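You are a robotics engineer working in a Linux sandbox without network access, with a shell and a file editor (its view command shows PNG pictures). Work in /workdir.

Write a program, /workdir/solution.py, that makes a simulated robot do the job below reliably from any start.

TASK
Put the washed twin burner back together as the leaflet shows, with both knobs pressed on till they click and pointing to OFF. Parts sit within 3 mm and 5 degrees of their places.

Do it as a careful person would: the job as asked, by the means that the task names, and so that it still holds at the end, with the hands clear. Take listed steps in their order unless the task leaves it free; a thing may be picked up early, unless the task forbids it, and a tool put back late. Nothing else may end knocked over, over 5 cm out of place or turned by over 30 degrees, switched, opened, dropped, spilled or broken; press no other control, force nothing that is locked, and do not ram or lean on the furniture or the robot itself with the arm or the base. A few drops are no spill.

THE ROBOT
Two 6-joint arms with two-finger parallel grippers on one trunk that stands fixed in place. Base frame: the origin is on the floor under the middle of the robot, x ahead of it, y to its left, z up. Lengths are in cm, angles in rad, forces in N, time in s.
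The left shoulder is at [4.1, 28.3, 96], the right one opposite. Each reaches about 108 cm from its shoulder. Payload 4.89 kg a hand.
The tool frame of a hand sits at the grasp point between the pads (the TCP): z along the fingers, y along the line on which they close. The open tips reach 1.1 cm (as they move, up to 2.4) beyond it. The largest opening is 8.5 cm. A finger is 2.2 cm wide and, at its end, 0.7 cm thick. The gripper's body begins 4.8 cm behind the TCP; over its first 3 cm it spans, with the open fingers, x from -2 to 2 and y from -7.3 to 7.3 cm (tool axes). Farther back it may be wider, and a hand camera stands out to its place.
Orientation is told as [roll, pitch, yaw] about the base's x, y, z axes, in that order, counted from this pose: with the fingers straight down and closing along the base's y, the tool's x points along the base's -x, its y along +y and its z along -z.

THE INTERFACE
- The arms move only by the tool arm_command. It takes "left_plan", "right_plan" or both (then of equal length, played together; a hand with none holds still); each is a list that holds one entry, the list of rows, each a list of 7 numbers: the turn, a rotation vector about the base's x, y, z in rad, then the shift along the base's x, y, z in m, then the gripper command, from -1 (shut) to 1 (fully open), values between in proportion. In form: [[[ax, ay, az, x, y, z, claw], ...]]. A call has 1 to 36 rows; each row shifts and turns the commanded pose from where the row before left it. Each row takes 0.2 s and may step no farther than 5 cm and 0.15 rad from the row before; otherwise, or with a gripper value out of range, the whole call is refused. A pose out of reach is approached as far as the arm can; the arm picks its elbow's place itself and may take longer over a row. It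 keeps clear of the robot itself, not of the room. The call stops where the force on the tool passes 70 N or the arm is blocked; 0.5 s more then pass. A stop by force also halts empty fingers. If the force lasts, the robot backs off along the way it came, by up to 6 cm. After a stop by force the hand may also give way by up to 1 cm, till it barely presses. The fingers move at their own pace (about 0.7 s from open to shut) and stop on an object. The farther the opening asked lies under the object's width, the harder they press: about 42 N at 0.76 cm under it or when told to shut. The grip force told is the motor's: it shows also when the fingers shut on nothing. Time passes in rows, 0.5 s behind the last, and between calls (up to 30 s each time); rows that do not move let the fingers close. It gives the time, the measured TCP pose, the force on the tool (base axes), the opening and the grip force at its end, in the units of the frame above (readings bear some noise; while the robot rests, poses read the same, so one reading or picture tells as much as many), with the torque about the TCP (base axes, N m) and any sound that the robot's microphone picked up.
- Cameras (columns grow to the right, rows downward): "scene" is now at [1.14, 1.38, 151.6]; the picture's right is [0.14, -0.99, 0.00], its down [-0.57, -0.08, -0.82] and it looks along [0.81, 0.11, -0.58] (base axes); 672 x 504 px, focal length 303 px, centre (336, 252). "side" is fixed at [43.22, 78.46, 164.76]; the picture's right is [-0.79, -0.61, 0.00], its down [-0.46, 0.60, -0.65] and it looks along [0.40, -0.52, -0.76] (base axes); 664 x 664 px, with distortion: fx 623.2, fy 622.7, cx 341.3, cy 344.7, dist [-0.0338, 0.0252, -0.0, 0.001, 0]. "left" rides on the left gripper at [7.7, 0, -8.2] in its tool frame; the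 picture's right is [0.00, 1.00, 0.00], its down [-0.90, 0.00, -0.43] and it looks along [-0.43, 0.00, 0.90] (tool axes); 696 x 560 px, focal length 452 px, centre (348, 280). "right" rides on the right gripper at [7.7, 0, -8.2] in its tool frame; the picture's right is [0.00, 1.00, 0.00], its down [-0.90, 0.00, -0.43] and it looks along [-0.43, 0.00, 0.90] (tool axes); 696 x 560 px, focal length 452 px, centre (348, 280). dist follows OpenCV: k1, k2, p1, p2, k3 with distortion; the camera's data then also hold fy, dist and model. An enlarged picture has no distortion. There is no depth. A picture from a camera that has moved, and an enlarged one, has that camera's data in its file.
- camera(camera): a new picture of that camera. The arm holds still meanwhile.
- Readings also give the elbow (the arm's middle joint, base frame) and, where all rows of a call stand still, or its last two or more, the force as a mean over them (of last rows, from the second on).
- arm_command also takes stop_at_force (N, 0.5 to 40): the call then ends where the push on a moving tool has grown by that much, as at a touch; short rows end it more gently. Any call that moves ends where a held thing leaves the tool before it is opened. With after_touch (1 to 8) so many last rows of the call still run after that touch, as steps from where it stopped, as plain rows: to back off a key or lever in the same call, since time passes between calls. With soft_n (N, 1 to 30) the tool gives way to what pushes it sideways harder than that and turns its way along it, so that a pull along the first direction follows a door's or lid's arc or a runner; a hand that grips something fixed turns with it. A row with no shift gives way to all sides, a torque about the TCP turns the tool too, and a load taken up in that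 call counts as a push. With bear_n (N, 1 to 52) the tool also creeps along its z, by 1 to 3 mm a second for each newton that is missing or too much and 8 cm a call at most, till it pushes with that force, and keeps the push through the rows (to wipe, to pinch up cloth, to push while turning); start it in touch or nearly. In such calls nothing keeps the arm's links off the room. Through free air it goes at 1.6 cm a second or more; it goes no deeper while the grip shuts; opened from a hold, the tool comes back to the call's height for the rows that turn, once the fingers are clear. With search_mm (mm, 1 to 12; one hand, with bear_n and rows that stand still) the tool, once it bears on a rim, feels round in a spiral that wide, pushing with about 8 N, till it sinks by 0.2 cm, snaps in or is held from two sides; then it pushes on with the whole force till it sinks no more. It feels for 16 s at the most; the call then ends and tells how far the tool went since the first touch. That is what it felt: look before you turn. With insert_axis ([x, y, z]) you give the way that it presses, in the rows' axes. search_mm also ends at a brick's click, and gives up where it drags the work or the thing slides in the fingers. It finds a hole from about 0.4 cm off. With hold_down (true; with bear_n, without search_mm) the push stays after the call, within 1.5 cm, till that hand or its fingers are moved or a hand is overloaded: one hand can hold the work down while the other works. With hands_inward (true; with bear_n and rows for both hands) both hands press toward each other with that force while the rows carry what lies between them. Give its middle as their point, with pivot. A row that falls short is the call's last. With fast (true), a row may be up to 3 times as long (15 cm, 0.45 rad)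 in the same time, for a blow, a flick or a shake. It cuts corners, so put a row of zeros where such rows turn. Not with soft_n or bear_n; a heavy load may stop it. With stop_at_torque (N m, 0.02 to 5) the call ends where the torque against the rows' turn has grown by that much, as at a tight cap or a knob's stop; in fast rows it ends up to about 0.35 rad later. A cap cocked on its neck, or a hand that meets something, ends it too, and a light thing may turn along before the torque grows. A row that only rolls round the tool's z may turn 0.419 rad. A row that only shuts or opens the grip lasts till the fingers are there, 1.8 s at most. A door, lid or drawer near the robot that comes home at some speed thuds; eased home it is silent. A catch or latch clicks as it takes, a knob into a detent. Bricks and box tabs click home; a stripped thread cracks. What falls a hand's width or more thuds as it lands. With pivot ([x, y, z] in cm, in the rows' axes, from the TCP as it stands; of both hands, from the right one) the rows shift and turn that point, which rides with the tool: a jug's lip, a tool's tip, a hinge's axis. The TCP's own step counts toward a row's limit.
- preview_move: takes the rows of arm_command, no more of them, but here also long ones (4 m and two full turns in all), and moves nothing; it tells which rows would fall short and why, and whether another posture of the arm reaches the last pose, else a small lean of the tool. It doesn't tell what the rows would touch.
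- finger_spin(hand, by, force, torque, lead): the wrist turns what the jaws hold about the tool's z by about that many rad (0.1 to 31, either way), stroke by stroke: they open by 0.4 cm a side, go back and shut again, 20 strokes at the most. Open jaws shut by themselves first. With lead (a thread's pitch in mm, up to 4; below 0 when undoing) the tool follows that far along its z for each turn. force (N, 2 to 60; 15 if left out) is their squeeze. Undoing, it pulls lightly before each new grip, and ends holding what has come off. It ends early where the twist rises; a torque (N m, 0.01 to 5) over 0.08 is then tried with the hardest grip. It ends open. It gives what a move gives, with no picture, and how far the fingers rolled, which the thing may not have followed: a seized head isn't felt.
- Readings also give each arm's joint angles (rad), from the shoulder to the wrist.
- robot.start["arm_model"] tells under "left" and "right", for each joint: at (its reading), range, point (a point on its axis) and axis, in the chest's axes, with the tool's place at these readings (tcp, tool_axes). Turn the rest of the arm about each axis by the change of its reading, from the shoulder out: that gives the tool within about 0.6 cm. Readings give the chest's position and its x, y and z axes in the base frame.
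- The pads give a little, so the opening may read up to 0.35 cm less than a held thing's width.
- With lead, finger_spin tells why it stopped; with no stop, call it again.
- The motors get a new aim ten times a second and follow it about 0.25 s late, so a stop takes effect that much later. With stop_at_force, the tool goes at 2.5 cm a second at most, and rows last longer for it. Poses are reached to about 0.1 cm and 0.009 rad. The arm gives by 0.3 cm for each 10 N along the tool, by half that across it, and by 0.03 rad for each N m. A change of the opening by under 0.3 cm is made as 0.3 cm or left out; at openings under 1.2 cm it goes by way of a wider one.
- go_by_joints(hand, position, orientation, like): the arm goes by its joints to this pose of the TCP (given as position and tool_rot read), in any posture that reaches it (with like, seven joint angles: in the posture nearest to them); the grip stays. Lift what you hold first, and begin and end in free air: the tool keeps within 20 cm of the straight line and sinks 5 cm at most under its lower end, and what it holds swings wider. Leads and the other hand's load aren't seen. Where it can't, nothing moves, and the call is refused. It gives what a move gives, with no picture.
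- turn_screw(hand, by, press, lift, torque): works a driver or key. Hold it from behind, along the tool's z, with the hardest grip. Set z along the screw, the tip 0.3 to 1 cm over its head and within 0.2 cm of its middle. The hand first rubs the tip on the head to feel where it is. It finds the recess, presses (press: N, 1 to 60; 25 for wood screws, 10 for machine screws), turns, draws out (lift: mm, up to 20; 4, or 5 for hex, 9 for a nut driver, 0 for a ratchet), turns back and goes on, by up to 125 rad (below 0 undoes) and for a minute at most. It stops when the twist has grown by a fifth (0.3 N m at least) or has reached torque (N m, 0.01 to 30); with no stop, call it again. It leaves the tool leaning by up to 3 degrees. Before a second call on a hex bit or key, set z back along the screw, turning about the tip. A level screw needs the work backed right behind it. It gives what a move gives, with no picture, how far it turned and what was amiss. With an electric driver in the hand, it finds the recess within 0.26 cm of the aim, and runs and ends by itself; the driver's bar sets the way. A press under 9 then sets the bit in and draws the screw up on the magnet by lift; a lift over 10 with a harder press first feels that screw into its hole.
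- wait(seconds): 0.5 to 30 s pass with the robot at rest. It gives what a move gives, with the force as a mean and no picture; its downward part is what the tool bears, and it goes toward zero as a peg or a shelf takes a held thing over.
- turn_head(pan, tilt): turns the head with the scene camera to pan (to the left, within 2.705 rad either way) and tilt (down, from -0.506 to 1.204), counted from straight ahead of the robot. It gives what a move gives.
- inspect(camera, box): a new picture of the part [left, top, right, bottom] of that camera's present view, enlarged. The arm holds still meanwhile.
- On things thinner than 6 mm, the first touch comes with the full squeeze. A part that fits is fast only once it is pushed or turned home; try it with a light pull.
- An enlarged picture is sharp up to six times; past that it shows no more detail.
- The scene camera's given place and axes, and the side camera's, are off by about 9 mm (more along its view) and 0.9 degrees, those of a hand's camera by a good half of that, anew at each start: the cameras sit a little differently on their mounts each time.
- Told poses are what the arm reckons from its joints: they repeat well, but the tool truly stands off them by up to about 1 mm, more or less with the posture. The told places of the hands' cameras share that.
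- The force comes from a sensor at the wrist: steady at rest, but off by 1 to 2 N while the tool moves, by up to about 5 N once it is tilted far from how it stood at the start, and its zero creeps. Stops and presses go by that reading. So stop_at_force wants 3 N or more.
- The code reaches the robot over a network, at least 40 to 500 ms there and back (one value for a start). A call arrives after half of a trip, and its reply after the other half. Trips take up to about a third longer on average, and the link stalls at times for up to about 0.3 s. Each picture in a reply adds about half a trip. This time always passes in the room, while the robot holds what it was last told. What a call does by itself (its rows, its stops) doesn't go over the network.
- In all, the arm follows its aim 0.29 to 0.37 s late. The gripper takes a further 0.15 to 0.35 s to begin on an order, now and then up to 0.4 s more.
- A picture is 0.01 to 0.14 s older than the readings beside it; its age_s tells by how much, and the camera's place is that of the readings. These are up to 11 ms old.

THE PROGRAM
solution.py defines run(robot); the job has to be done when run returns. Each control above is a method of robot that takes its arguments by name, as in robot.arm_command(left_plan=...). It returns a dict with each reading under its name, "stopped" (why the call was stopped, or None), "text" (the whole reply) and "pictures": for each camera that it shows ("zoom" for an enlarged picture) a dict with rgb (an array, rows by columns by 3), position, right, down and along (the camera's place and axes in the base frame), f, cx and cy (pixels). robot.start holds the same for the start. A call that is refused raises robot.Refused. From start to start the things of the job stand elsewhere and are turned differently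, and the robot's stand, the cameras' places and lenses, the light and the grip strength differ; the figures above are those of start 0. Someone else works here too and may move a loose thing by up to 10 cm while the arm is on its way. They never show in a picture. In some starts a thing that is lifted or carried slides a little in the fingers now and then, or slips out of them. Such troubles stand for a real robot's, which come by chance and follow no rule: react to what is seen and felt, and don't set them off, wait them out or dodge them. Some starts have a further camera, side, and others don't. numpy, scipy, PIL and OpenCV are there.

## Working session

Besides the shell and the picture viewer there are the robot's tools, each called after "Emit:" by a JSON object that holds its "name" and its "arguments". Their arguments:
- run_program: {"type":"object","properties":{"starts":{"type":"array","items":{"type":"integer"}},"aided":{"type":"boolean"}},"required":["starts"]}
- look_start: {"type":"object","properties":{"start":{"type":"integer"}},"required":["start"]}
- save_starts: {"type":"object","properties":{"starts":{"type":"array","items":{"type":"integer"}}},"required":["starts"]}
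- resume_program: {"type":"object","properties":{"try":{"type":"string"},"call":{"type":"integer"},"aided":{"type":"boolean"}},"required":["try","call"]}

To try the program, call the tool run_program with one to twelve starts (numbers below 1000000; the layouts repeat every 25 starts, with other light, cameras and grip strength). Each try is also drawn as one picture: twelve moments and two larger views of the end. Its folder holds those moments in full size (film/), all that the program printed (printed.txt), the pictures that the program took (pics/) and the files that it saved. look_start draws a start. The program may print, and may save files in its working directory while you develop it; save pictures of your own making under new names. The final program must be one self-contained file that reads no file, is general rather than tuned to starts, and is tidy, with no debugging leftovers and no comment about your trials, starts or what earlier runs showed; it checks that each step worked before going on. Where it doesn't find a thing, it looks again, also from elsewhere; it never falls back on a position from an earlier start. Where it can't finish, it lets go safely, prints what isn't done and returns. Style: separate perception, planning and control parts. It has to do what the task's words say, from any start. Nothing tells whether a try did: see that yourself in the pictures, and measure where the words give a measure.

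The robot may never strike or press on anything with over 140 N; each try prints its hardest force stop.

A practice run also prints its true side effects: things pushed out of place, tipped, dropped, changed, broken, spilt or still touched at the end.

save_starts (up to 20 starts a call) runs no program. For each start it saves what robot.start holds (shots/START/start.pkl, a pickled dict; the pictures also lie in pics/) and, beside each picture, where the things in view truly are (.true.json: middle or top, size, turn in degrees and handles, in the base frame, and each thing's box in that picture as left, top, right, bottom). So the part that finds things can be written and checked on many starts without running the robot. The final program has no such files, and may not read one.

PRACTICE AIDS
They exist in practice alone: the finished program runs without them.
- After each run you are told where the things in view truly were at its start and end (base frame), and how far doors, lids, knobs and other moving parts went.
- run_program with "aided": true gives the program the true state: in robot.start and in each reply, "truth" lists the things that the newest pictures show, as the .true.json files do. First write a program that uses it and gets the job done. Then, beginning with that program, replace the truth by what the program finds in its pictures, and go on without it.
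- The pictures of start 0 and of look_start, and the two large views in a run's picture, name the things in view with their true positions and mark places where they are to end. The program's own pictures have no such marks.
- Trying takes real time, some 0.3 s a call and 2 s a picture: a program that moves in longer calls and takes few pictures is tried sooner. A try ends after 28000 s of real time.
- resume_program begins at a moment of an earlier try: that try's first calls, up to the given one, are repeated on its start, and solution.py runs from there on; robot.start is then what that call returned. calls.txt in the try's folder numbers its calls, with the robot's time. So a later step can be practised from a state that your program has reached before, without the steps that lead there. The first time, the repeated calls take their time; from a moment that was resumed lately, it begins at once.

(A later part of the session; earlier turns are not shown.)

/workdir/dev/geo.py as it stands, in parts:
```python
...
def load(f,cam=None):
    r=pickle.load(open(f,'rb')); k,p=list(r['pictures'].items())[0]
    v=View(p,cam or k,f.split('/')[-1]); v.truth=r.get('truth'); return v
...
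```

View /workdir/view/b.png

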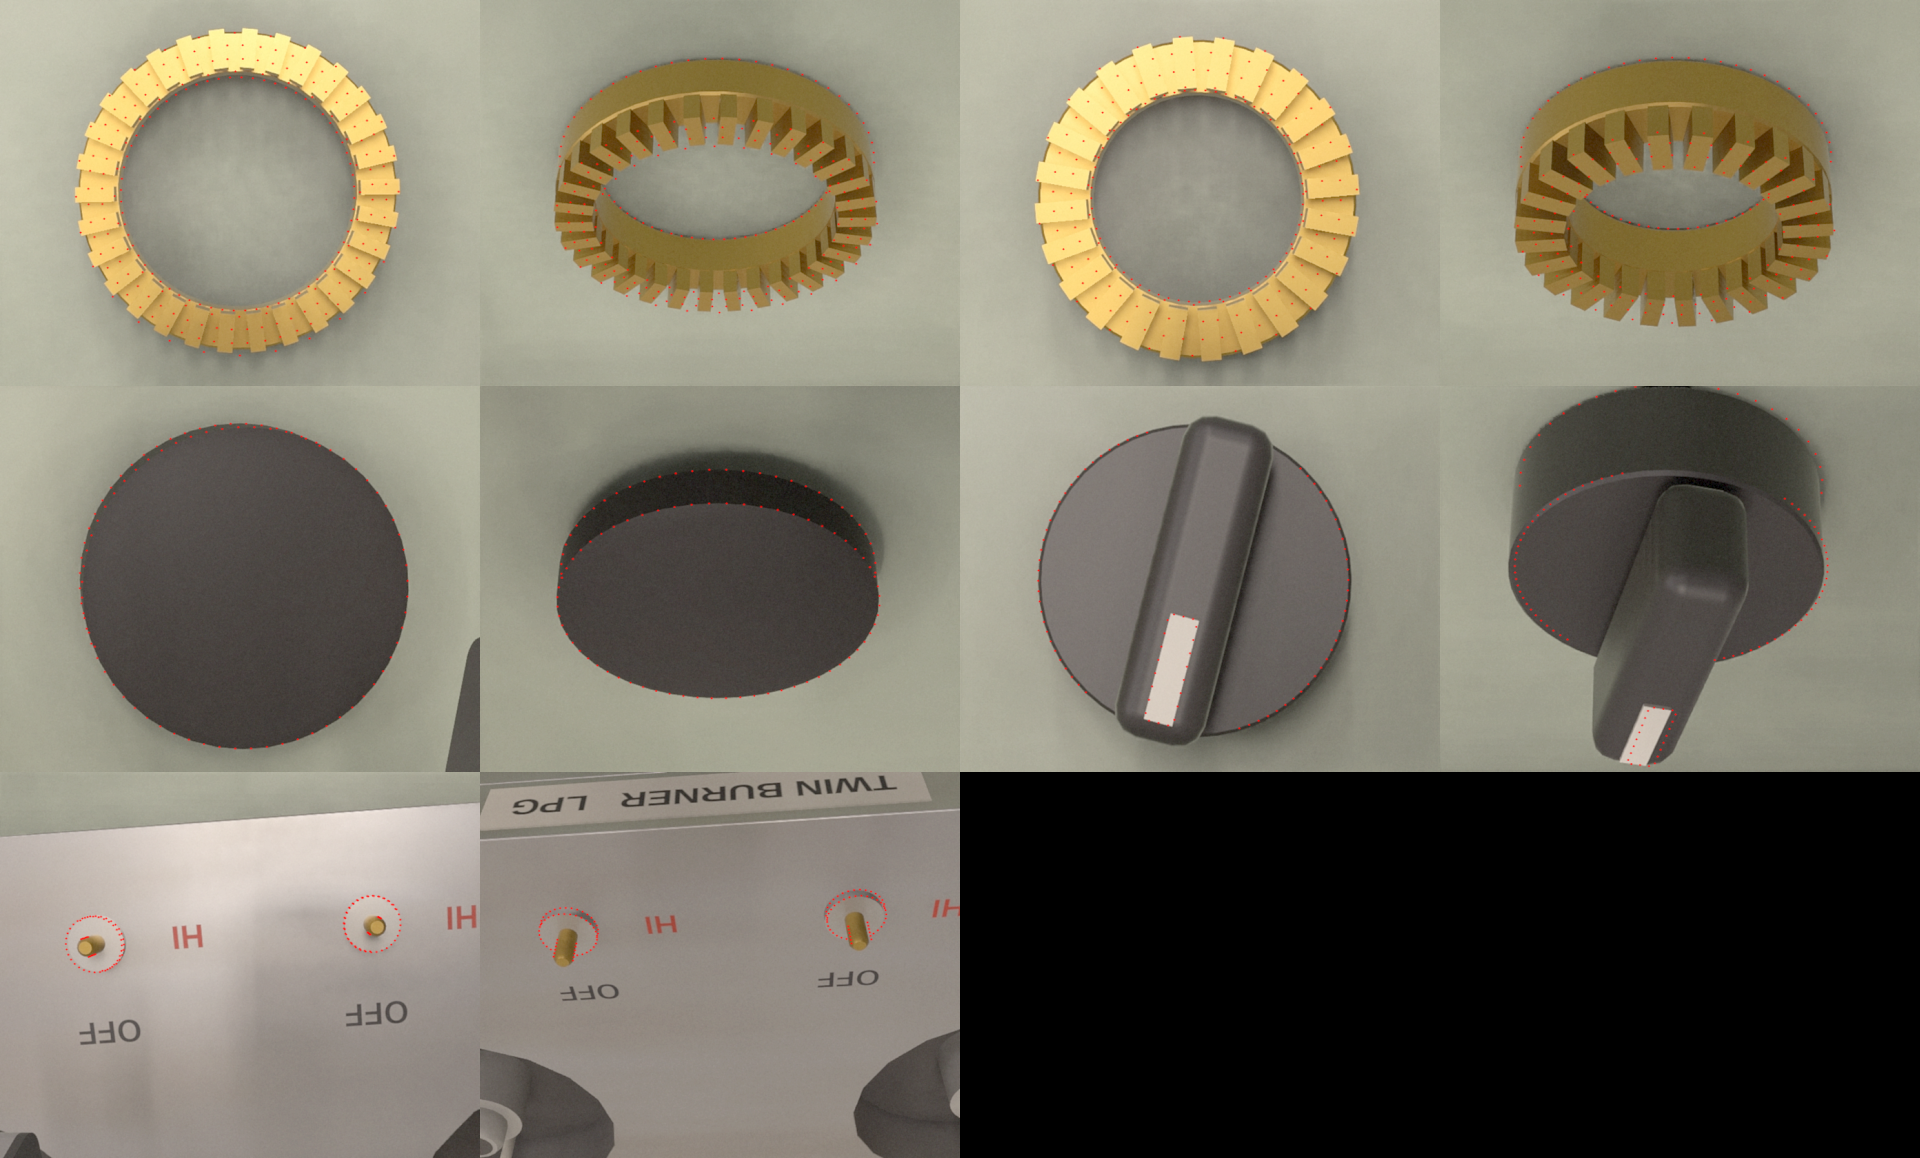

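```bash
cd /workdir; python3 - <<'E'
import sys; sys.path.insert(0,'dev')
from geo import *
for nm in ['lfr','sfr']:
    im=cv2.imread(f'runs/004_start0/{nm}_top.png').astype(np.float32)
    m=((im[...,2]-im[...,0])>40).astype(np.uint8)
    c=max(cv2.findContours(m,cv2.RETR_EXTERNAL,cv2.CHAIN_APPROX_NONE)[0],key=len)[:,0].astype(float)
    o=(c.max(0)+c.min(0))/2; a=np.arctan2(*(c-o).T[::-1]); r=np.linalg.norm(c-o,axis=1); r-=r.mean()
    F=[abs((r*np.exp(1j*n*a)).sum()) for n in range(15,40)]; print(nm,np.argmax(F)+15,np.round(F))
R0=np.diag([-1.,1,-1])
for s in range(0,40,2):
    d=pickle.load(open(f'shots/{s}/start.pkl','rb')); o=[]
    for c,p in d['pictures'].items():
        if c=='side': continue
        t=f"{c} {p['rgb'].shape[:2]} f{p['f']:.0f} c{p['cx']},{p['cy']} {p.get('dist','')}"
        if c!='scene':
            R=Rot.from_euler('xyz',d[c+'_tool_rot']).as_matrix()@R0
            t+=f" {np.round(R.T@(p['position']-d[c+'_position']),2)} {np.round(R.T@p['along'],3)}"
        o.append(t)
    print(s,' | '.join(o),d['left_position'],d['right_position'],d['left_tool_rot'],d['chest position'])
E
```

```text
lfr 30 [   5.   21.   23.   43.    9.   38.   16.   47.    9.   26.   15.  166.
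   54.   34.  157. 2556.   88.   50.   54.  138.   13.   11.   13.   29.
   13.]
sfr 24 [7.000e+00 2.500e+01 2.100e+01 5.000e+00 1.900e+01 1.550e+02 3.000e+01
 2.200e+01 3.300e+01 2.436e+03 1.800e+01 4.100e+01 4.500e+01 1.340e+02
 1.000e+00 3.800e+01 8.000e+00 2.300e+01 9.000e+00 2.500e+01 1.300e+01
 1.000e+01 2.300e+01 1.900e+01 1.800e+01]
0 scene (504, 672) f303 c336.0,252.0  | right (560, 696) f452 c348.0,280.0  [ 7.62  0.02 -8.07] [-0.43   0.002  0.903] | left (560, 696) f452 c348.0,280.0  [ 7.68 -0.02 -8.2 ] [-0.43  -0.     0.903] [51.49, 22.16, 107.05] [53.21, -27.38, 106.69] [0.0, 0.0, 0.0] [0.0, 0.01, 96.01]
2 scene (504, 672) f268 c336.0,252.0  | right (560, 696) f452 c348.0,280.0  [ 7.73 -0.08 -8.11] [-0.429  0.     0.903] | left (560, 696) f452 c348.0,280.0  [ 7.74  0.07 -8.18] [-0.43   0.001  0.903] [65.26, 19.35, 102.97] [50.75, -23.75, 111.46] [0.0, 0.0, 0.0] [-0.02, -0.0, 96.0]
4 scene (504, 672) f275 c336.0,252.0  | right (560, 696) f452 c348.0,280.0  [ 7.63  0.05 -8.05] [-0.43   0.001  0.903] | left (560, 696) f452 c348.0,280.0  [ 7.66 -0.03 -8.16] [-0.431  0.002  0.903] [65.24, 31.45, 102.25] [59.93, -29.57, 110.53] [0.0, 0.002, -0.002] [0.02, -0.01, 96.0]
6 scene (504, 672) f299 c336.0,252.0  | right (560, 696) f452 c348.0,280.0  [ 7.69 -0.03 -8.11] [-0.431 -0.001  0.903] | left (560, 696) f452 c348.0,280.0  [ 7.76  0.   -8.17] [-0.43   0.001  0.903] [65.94, 29.39, 104.38] [50.46, -24.42, 101.43] [0.0, 0.0, 0.0] [-0.01, 0.01, 95.98]
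8 scene (504, 672) f347 c336.0,252.0  | right (560, 696) f452 c348.0,280.0  [ 7.67 -0.05 -8.09] [-0.432 -0.001  0.902] | left (560, 696) f452 c348.0,280.0  [ 7.73 -0.04 -8.16] [-0.432 -0.001  0.902] [52.69, 19.07, 110.13] [54.52, -31.25, 103.25] [0.0, 0.002, 0.0] [-0.01, 0.01, 95.98]
10 scene (504, 672) f307 c336.0,252.0  | right (560, 696) f452 c348.0,280.0  [ 7.71  0.07 -8.01] [-0.43  -0.001  0.903] | left (560, 696) f452 c348.0,280.0  [ 7.64  0.01 -8.21] [-0.431 -0.001  0.903] [65.95, 37.57, 107.44] [66.93, -25.81, 106.72] [0.0, 0.0, 0.0] [-0.02, -0.0, 95.99]
12 scene (504, 672) f317 c336.0,252.0  | right (560, 696) f452 c348.0,280.0  [ 7.67 -0.01 -8.12] [-0.429  0.     0.903] | left (560, 696) f452 c348.0,280.0  [ 7.75 -0.03 -8.16] [-0.43   0.001  0.903] [53.57, 16.6, 104.08] [53.25, -27.58, 111.18] [-0.002, -0.002, 0.0] [-0.02, -0.01, 95.99]
14 scene (504, 672) f266 c336.0,252.0  | right (560, 696) f452 c348.0,280.0  [ 7.62 -0.02 -8.09] [-0.429 -0.     0.903] | left (560, 696) f452 c348.0,280.0  [ 7.73 -0.06 -8.19] [-0.43  -0.     0.903] [63.86, 20.06, 109.55] [52.44, -29.47, 103.74] [0.0, 0.002, 0.0] [-0.0, 0.02, 96.01]
16 scene (504, 672) f278 c336.0,252.0  | right (560, 696) f452 c348.0,280.0  [ 7.66  0.02 -8.09] [-0.429 -0.001  0.903] | left (560, 696) f452 c348.0,280.0  [ 7.68 -0.02 -8.15] [-0.43  -0.001  0.903] [53.98, 28.65, 110.03] [60.12, -30.45, 103.09] [0.0, 0.0, 0.0] [-0.01, 0.01, 96.0]
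18 scene (504, 672) f338 c336.0,252.0  | right (560, 696) f452 c348.0,280.0  [ 7.69  0.04 -8.07] [-0.431 -0.001  0.902] | left (560, 696) f452 c348.0,280.0  [ 7.66  0.02 -8.19] [-0.431  0.     0.902] [64.27, 25.4, 102.26] [50.39, -24.49, 109.64] [0.0, 0.0, 0.0] [0.0, -0.02, 96.01]
20 scene (504, 672) f309 c336.0,252.0  | right (560, 696) f452 c348.0,280.0  [ 7.66 -0.01 -8.07] [-0.431 -0.001  0.902] | left (560, 696) f452 c348.0,280.0  [ 7.75 -0.04 -8.15] [-0.431 -0.002  0.902] [56.14, 23.56, 105.39] [58.37, -25.29, 109.84] [0.0, 0.0, 0.0] [-0.01, 0.0, 95.99]
22 scene (504, 672) f302 c336.0,252.0  | right (560, 696) f452 c348.0,280.0  [ 7.66 -0.03 -8.07] [-0.43   0.002  0.903] | left (560, 696) f452 c348.0,280.0  [ 7.73 -0.04 -8.19] [-0.43  -0.     0.903] [58.09, 31.23, 111.07] [63.99, -27.09, 102.2] [0.0, 0.0, 0.0] [0.01, 0.02, 95.99]
24 scene (504, 672) f276 c336.0,252.0  | right (560, 696) f452 c348.0,280.0  [ 7.63 -0.02 -8.08] [-0.43  -0.002  0.903] | left (560, 696) f452 c348.0,280.0  [ 7.73 -0.06 -8.19] [-0.43  -0.002  0.903] [52.36, 19.89, 107.53] [55.92, -21.76, 104.57] [0.002, 0.002, -0.002] [0.01, 0.01, 95.99]
26 scene (504, 672) f287 c336.0,252.0  | right (560, 696) f452 c348.0,280.0  [ 7.64  0.01 -8.04] [-0.43  -0.     0.903] | left (560, 696) f452 c348.0,280.0  [ 7.82 -0.05 -8.12] [-0.43  -0.001  0.903] [67.44, 31.67, 105.43] [59.8, -27.43, 108.3] [0.0, 0.0, -0.002] [0.02, 0.01, 96.01]
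28 scene (504, 672) f282 c336.0,252.0  | right (560, 696) f452 c348.0,280.0  [ 7.74  0.05 -8.08] [-0.431  0.     0.902] | left (560, 696) f452 c348.0,280.0  [ 7.63  0.01 -8.2 ] [-0.43  -0.     0.903] [52.0, 20.87, 106.86] [62.78, -21.09, 101.42] [0.0, 0.0, 0.0] [-0.01, 0.01, 95.99]
30 scene (504, 672) f312 c336.0,252.0  | right (560, 696) f452 c348.0,280.0  [ 7.63 -0.05 -8.09] [-0.431  0.     0.902] | left (560, 696) f452 c348.0,280.0  [ 7.73 -0.03 -8.17] [-0.432  0.     0.902] [66.7, 29.39, 105.78] [59.02, -19.57, 106.18] [0.0, 0.0, 0.0] [0.01, 0.01, 96.01]
32 scene (504, 672) f284 c336.0,252.0  | right (560, 696) f452 c348.0,280.0  [ 7.64  0.02 -8.03] [-0.431 -0.002  0.902] | left (560, 696) f452 c348.0,280.0  [ 7.68 -0.05 -8.2 ] [-0.432 -0.002  0.902] [52.07, 20.8, 103.8] [59.96, -28.13, 105.7] [0.0, 0.0, 0.0] [-0.01, 0.0, 96.01]
34 scene (504, 672) f325 c336.0,252.0  | right (560, 696) f452 c348.0,280.0  [ 7.72  0.01 -8.08] [-0.43   0.001  0.903] | left (560, 696) f452 c348.0,280.0  [ 7.71  0.05 -8.2 ] [-0.43  -0.     0.903] [56.65, 21.0, 110.78] [52.01, -21.02, 103.53] [0.0, 0.0, 0.0] [0.02, 0.01, 96.01]
36 scene (504, 672) f348 c336.0,252.0  | right (560, 696) f452 c348.0,280.0  [ 7.65 -0.05 -8.09] [-0.429  0.001  0.903] | left (560, 696) f452 c348.0,280.0  [ 7.78 -0.03 -8.21] [-0.43   0.     0.903] [55.53, 26.58, 105.17] [51.94, -21.01, 109.01] [0.0, 0.0, 0.0] [-0.01, 0.01, 95.98]
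38 scene (504, 672) f346 c336.0,252.0  | right (560, 696) f452 c348.0,280.0  [ 7.63 -0.08 -8.06] [-0.431  0.     0.903] | left (560, 696) f452 c348.0,280.0  [ 7.75 -0.04 -8.22] [-0.43  -0.     0.903] [69.61, 27.88, 104.5] [70.51, -38.08, 101.38] [0.0, -0.002, -0.002] [0.02, 0.01, 95.99]
```

```bash
cd /workdir; ls; ls dev runs; wc -l dev/*.py solution.py; cat dev/lib0.py; cat dev/geo.py
```

```text
dev
pics
runs
shots
solution.py
start0
view
dev:
geo.py
lib0.py
mont.py
par0.pkl
t1.py
t2.py
t3.py
t4.py
t5.py

runs:
003_start0
004_start0
005_start0
006_start0
  103 dev/geo.py
   75 dev/lib0.py
   17 dev/mont.py
    7 dev/t1.py
   42 dev/t2.py
   30 dev/t3.py
   44 dev/t4.py
   48 dev/t5.py
  128 solution.py
  494 total
import numpy as np, cv2, pickle, math
from scipy.spatial.transform import Rotation as Rot
R0=np.diag([-1.,1,-1])
def rot(yaw=0,pitch=0,roll=0): return Rot.from_euler('xyz',[roll,pitch,yaw]).as_matrix()@R0
class Bot:
    def __init__(s,robot):
        s.r=robot; s.last=robot.start; s.claw={'left':1.,'right':1.}; s.n=0
    def pose(s,h):
        return np.array(s.last[h+'_position'],float), Rot.from_euler('xyz',s.last[h+'_tool_rot']).as_matrix()@R0
    def note(s,rep,tag=''):
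        s.last=rep
        return rep
    def move(s,h,p=None,R=None,claw=None,step=4.,rstep=.14,hold=1,**kw):
        p0,Ra=s.pose(h)
        p=p0 if p is None else np.array(p,float); R=Ra if R is None else R
        if claw is not None: s.claw[h]=claw
        d=p-p0; w=Rot.from_matrix(R@Ra.T).as_rotvec()
        n=max(1,int(math.ceil(max(np.linalg.norm(d)/step,np.linalg.norm(w)/rstep))))
        rows=[[*map(float,w/n),*map(float,d/n/100),s.claw[h]]]*n+[[0,0,0,0,0,0,s.claw[h]]]*hold
        for i in range(0,len(rows),36):
            rep=s.r.arm_command(**{h+'_plan':[rows[i:i+36]]},**kw); s.last=rep
            if rep['stopped']: break
        pp,RR=s.pose(h)
        print(h,'->',np.round(p,2),'at',pp,np.round(rep[h+'_tool_rot'],3),'F',rep[h+'_force'],'gap',rep[h+'_finger_gap'],rep['stopped'],list(rep.get('pictures',{})))
        return rep
    def save(s,rep,name):
        pickle.dump(rep,open(name+'.pkl','wb'))
    def shot(s,cam,name,box=None):
        rep=s.r.camera(camera=cam) if box is None else s.r.inspect(camera=cam,box=box)
        p=list(rep['pictures'].values())[0]
        cv2.imwrite(name+'.png',p['rgb'][:,:,::-1]); s.save(rep,name)
        return rep
def project(pic,P):
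    d=np.asarray(P,float)-pic['position']
    z=d@pic['along']
    return np.stack([pic['cx']+pic['f']*(d@pic['right'])/z,pic['cy']+pic['f']*(d@pic['down'])/z],-1)
def ik(h,p,R):
    s=1 if h=='left' else -1
    base=np.array([6,42.*s,96.]); z=R[:,2]
    P5=np.asarray(p)-24.2*z-base
    rho=math.hypot(P5[0],P5[1]); phi=math.atan2(P5[1],P5[0])+s*math.asin(min(1,13.4/rho))
    n=np.array([-math.sin(phi),math.cos(phi),0]); u=np.array([math.cos(phi),math.sin(phi),0])
    w=np.cross(z,n); w/=np.linalg.norm(w)
    P4=P5-10*w
    D=math.hypot(P4@u,P4[2])
    q=math.atan2(np.cross(w,-R[:,0])@(-z),w@-R[:,0])
    return D,q
def goto(b,h,p,az,tilt,claw=None,step=4.5,**kw):
    st=b.__dict__.setdefault('st',{})
    p0,Ra=b.pose(h)
    az0,t0=st.get(h,(0.,0.))
    if claw is not None: b.claw[h]=claw
    p=np.array(p,float)
    n=max(1,int(math.ceil(max(np.linalg.norm(p-p0)/step,math.hypot(az-az0,tilt-t0)/0.135))))
    rows=[]; Rp=Ra
    for i in range(1,n+1):
        R=rot(az0+(az-az0)*i/n,t0+(tilt-t0)*i/n)
        rows.append([*map(float,Rot.from_matrix(R@Rp.T).as_rotvec()),*map(float,(p-p0)/n/100),b.claw[h]]); Rp=R
    for i in range(0,len(rows),36):
        rep=b.r.arm_command(**{h+'_plan':[rows[i:i+36]]},**kw); b.last=rep
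        if rep['stopped']: break
    st[h]=(az,tilt)
    pp,RR=b.pose(h)
    print(h,np.round(p,2),round(az,2),round(tilt,2),'ik',np.round(ik(h,p,rot(az,tilt)),2),'err',np.round(pp-p,2),np.round(Rot.from_matrix(RR@rot(az,tilt).T).as_rotvec(),3),'F',rep[h+'_force'],'gap',rep[h+'_finger_gap'],'q7',rep[h+'_joint angles'][6],'t',rep['time_s'],rep['stopped'])
    return rep
def viewpose(target,dist,az,tilt):
    R=rot(az,tilt)
    c=np.array(target)-(R@np.array([-0.43,0,0.903]))*dist
    return c-R@np.array([7.7,0,-8.2])
def zoom_at(b,cam,name,P,half):
    pic=b.campic
    u=project(pic,P); dist=(np.array(P)-pic['position'])@pic['along']
    hh=half*pic['f']/dist
    box=[int(max(0,u[0]-hh*1.243)),int(max(0,u[1]-hh)),int(min(696,u[0]+hh*1.243)),int(min(560,u[1]+hh))]
    return b.shot(cam,name,box)
import numpy as np, cv2, pickle, math
from scipy.spatial.transform import Rotation as Rot
from scipy.optimize import least_squares
class View:
    def __init__(s,pic,cam=None,name=''):
        s.rgb=pic['rgb']; s.img=cv2.GaussianBlur(pic['rgb'].astype(np.float32),(0,0),0.7)
        s.C0=np.array(pic['position'],float)
        R=np.stack([pic['right'],pic['down'],pic['along']],1); u,_,vt=np.linalg.svd(R); s.R0=u@vt
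        s.f,s.cx,s.cy=pic['f'],pic['cx']-0.5,pic['cy']-0.5; s.cam=cam; s.name=name
        s.set(np.zeros(6))
    def set(s,m):
        s.C=s.C0+s.R0@m[:3]; s.R=s.R0@Rot.from_rotvec(m[3:6]).as_matrix()
    def proj(s,P):
        q=(np.asarray(P)-s.C)@s.R
        return q[...,:2]/q[...,2:]*s.f+[s.cx,s.cy]
    def back(s,u,z):
        u=np.asarray(u,float)
        d=np.concatenate([(u-[s.cx,s.cy])/s.f,np.ones(u.shape[:-1]+(1,))],-1)@s.R.T
        return s.C+d*((z-s.C[2])/d[...,2])[...,None]
    def rect(s,c,z,half,res,yaw=0):
        g=np.arange(-half,half,res); X,Y=np.meshgrid(g,-g)
        co,si=math.cos(yaw),math.sin(yaw)
        P=np.stack([c[0]+co*X-si*Y,c[1]+si*X+co*Y,0*X+z],-1)
        u=s.proj(P).astype(np.float32)
        return cv2.remap(s.rgb,u[...,0],u[...,1],cv2.INTER_CUBIC)
def load(f,cam=None):
    r=pickle.load(open(f,'rb')); k,p=list(r['pictures'].items())[0]
    v=View(p,cam or k,f.split('/')[-1]); v.truth=r.get('truth'); return v
def ring(x,y,r,z,n=48,a0=0,a1=2*math.pi):
    a=a0+(np.arange(n)+.5)/n*(a1-a0)
    return np.stack([x+r*np.cos(a),y+r*np.sin(a),0*a+z],1),np.stack([-np.sin(a),np.cos(a),0*a],1)
def seg(p,q,n=10):
    p,q=np.array(p,float),np.array(q,float); t=(np.arange(n)+.5)/n
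    return p+t[:,None]*(q-p),np.tile((q-p)/np.linalg.norm(q-p),(n,1))
def rod(x,y,r,z0,z1,C,n=6):
    d=C[:2]-[x,y]; L=np.linalg.norm(d); a=math.atan2(d[1],d[0]); b=math.acos(min(1,r/L))
    o=[seg((x+r*math.cos(a+s*b),y+r*math.sin(a+s*b),z0),(x+r*math.cos(a+s*b),y+r*math.sin(a+s*b),z1),n) for s in(1,-1)]
    return np.vstack([o[0][0],o[1][0]]),np.vstack([o[0][1],o[1][1]])
def hidden(P,C,tubes,eps=0.03):
    h=np.zeros(len(P),bool); D=C-P
    for x,y,ri,ro,z0,z1 in tubes:
        ta=(z0+eps-P[:,2])/D[:,2]; tb=(z1-eps-P[:,2])/D[:,2]
        t0=np.clip(np.minimum(ta,tb),0,1); t1=np.clip(np.maximum(ta,tb),0,1)
        A=P[:,:2]-[x,y]; d=D[:,:2]
        tm=np.clip(-(A*d).sum(1)/((d*d).sum(1)+1e-12),t0,t1)
        f=lambda t:np.linalg.norm(A+t[:,None]*d,axis=1)
        h|=(t1>t0)&(f(tm)<ro-eps)&((np.maximum(f(t0),f(t1))>ri+eps)|(ri==0))
    return h
def fingermask(v,u):
    if v.f>600: return np.zeros(len(u),bool)
    return (u[:,1]>355)&(np.abs(u[:,0]-348)>140)&(np.abs(u[:,0]-348)<230+(u[:,1]-355)*0.9)
def search(v,P,T,L):
    u=v.proj(P); t=v.proj(P+0.01*T)-u; t/=np.linalg.norm(t,axis=1)[:,None]+1e-12
    n=np.stack([-t[:,1],t[:,0]],1)
    s=np.arange(-L-1.5,L+1.51,0.5)
    prof=0
    for k in(-1,0,1):
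        g=(u[:,None]+k*t[:,None]+s[None,:,None]*n[:,None]).astype(np.float32)
        prof=prof+cv2.remap(v.img,g[...,0],g[...,1],cv2.INTER_CUBIC)/3
    G=np.linalg.norm(prof[:,2:]-prof[:,:-2],axis=2); s=s[1:-1]
    pk=(G[:,1:-1]>=G[:,2:])&(G[:,1:-1]>G[:,:-2])
    sc=np.where(pk,np.sqrt(G[:,1:-1])*np.exp(-0.5*(s[1:-1]/(0.6*L))**2),0)
    i=sc.argmax(1)+1; r=np.arange(len(u))
    a,b,c=G[r,i-1],G[r,i],G[r,i+1]
    off=s[i]+0.25*(a-c)/np.minimum(a-2*b+c,-1e-6)
    H,W=v.img.shape[:2]
    ok=(sc.max(1)>0)&(b>2.5)&(u[:,0]>3)&(u[:,0]<W-4)&(u[:,1]>3)&(u[:,1]<H-4)&~fingermask(v,u)
    return u+off[:,None]*n,n,ok,b
def bundle(views,model,par,free,Ls=(12,6,3,2,2),verbose=True):
    """model(par,view)-> (R,t), {name:(P,T)}, tubes  in the part's frame"""
    par=dict(par)
    def setv(p):
        for v in views: v.set(np.array([p.get(f'{v.cam}{i}',0.) for i in range(6)]))
    def pts(p,v):
        (R,t),E,tubes=model(p,v)
        P=np.vstack([e[0] for e in E.values()]); T=np.vstack([e[1] for e in E.values()])
        return P,T,R,t,E,tubes
    for L in Ls:
        setv(par); M=[]
        for v in views:
            P,T,R,t,E,tubes=pts(par,v)
            q,n,ok,b=search(v,P@R.T+t,T@R.T,L*max(1,(v.f/452)**0.5))
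            ok&=~hidden(P,(v.C-t)@R,tubes)
            M.append((q,n,ok,np.minimum(1,b/15)**0.5/max(1,v.f/452)**0.5))
        def res(x):
            p=dict(par); p.update(zip(free,x)); setv(p); o=[]
            for v,(q,n,ok,w) in zip(views,M):
                P,T,R,t,E,_=pts(p,v)
                o.append((((v.proj(P@R.T+t)-q)*n).sum(1)*w)[ok])
            return np.concatenate(o)
        sol=least_squares(res,[par.get(k,0.) for k in free],loss='cauchy',f_scale=max(0.4,L/5),x_scale='jac',max_nfev=8)
        par.update(zip(free,sol.x)); setv(par)
        if verbose: print(L,'med',np.median(np.abs(sol.fun)).round(3),len(sol.fun))
    return par
def draw(v,model,par,scale=1):
    (R,t),E,tubes=model(par,v)
    im=cv2.resize(v.rgb[:,:,::-1],None,fx=scale,fy=scale,interpolation=cv2.INTER_CUBIC)
    for k,(P,T) in E.items():
        h=hidden(P,(v.C-t)@R,tubes)
        for u in v.proj(P@R.T+t)[~h]:
            if np.abs(u).max()<3000: cv2.circle(im,tuple(np.round(((u+.5)*scale-.5)*16).astype(int)),14,(0,0,255),-1,cv2.LINE_AA,4)
    return im
def Rz(a): return np.array([[math.cos(a),-math.sin(a),0],[math.sin(a),math.cos(a),0],[0,0,1]])
```

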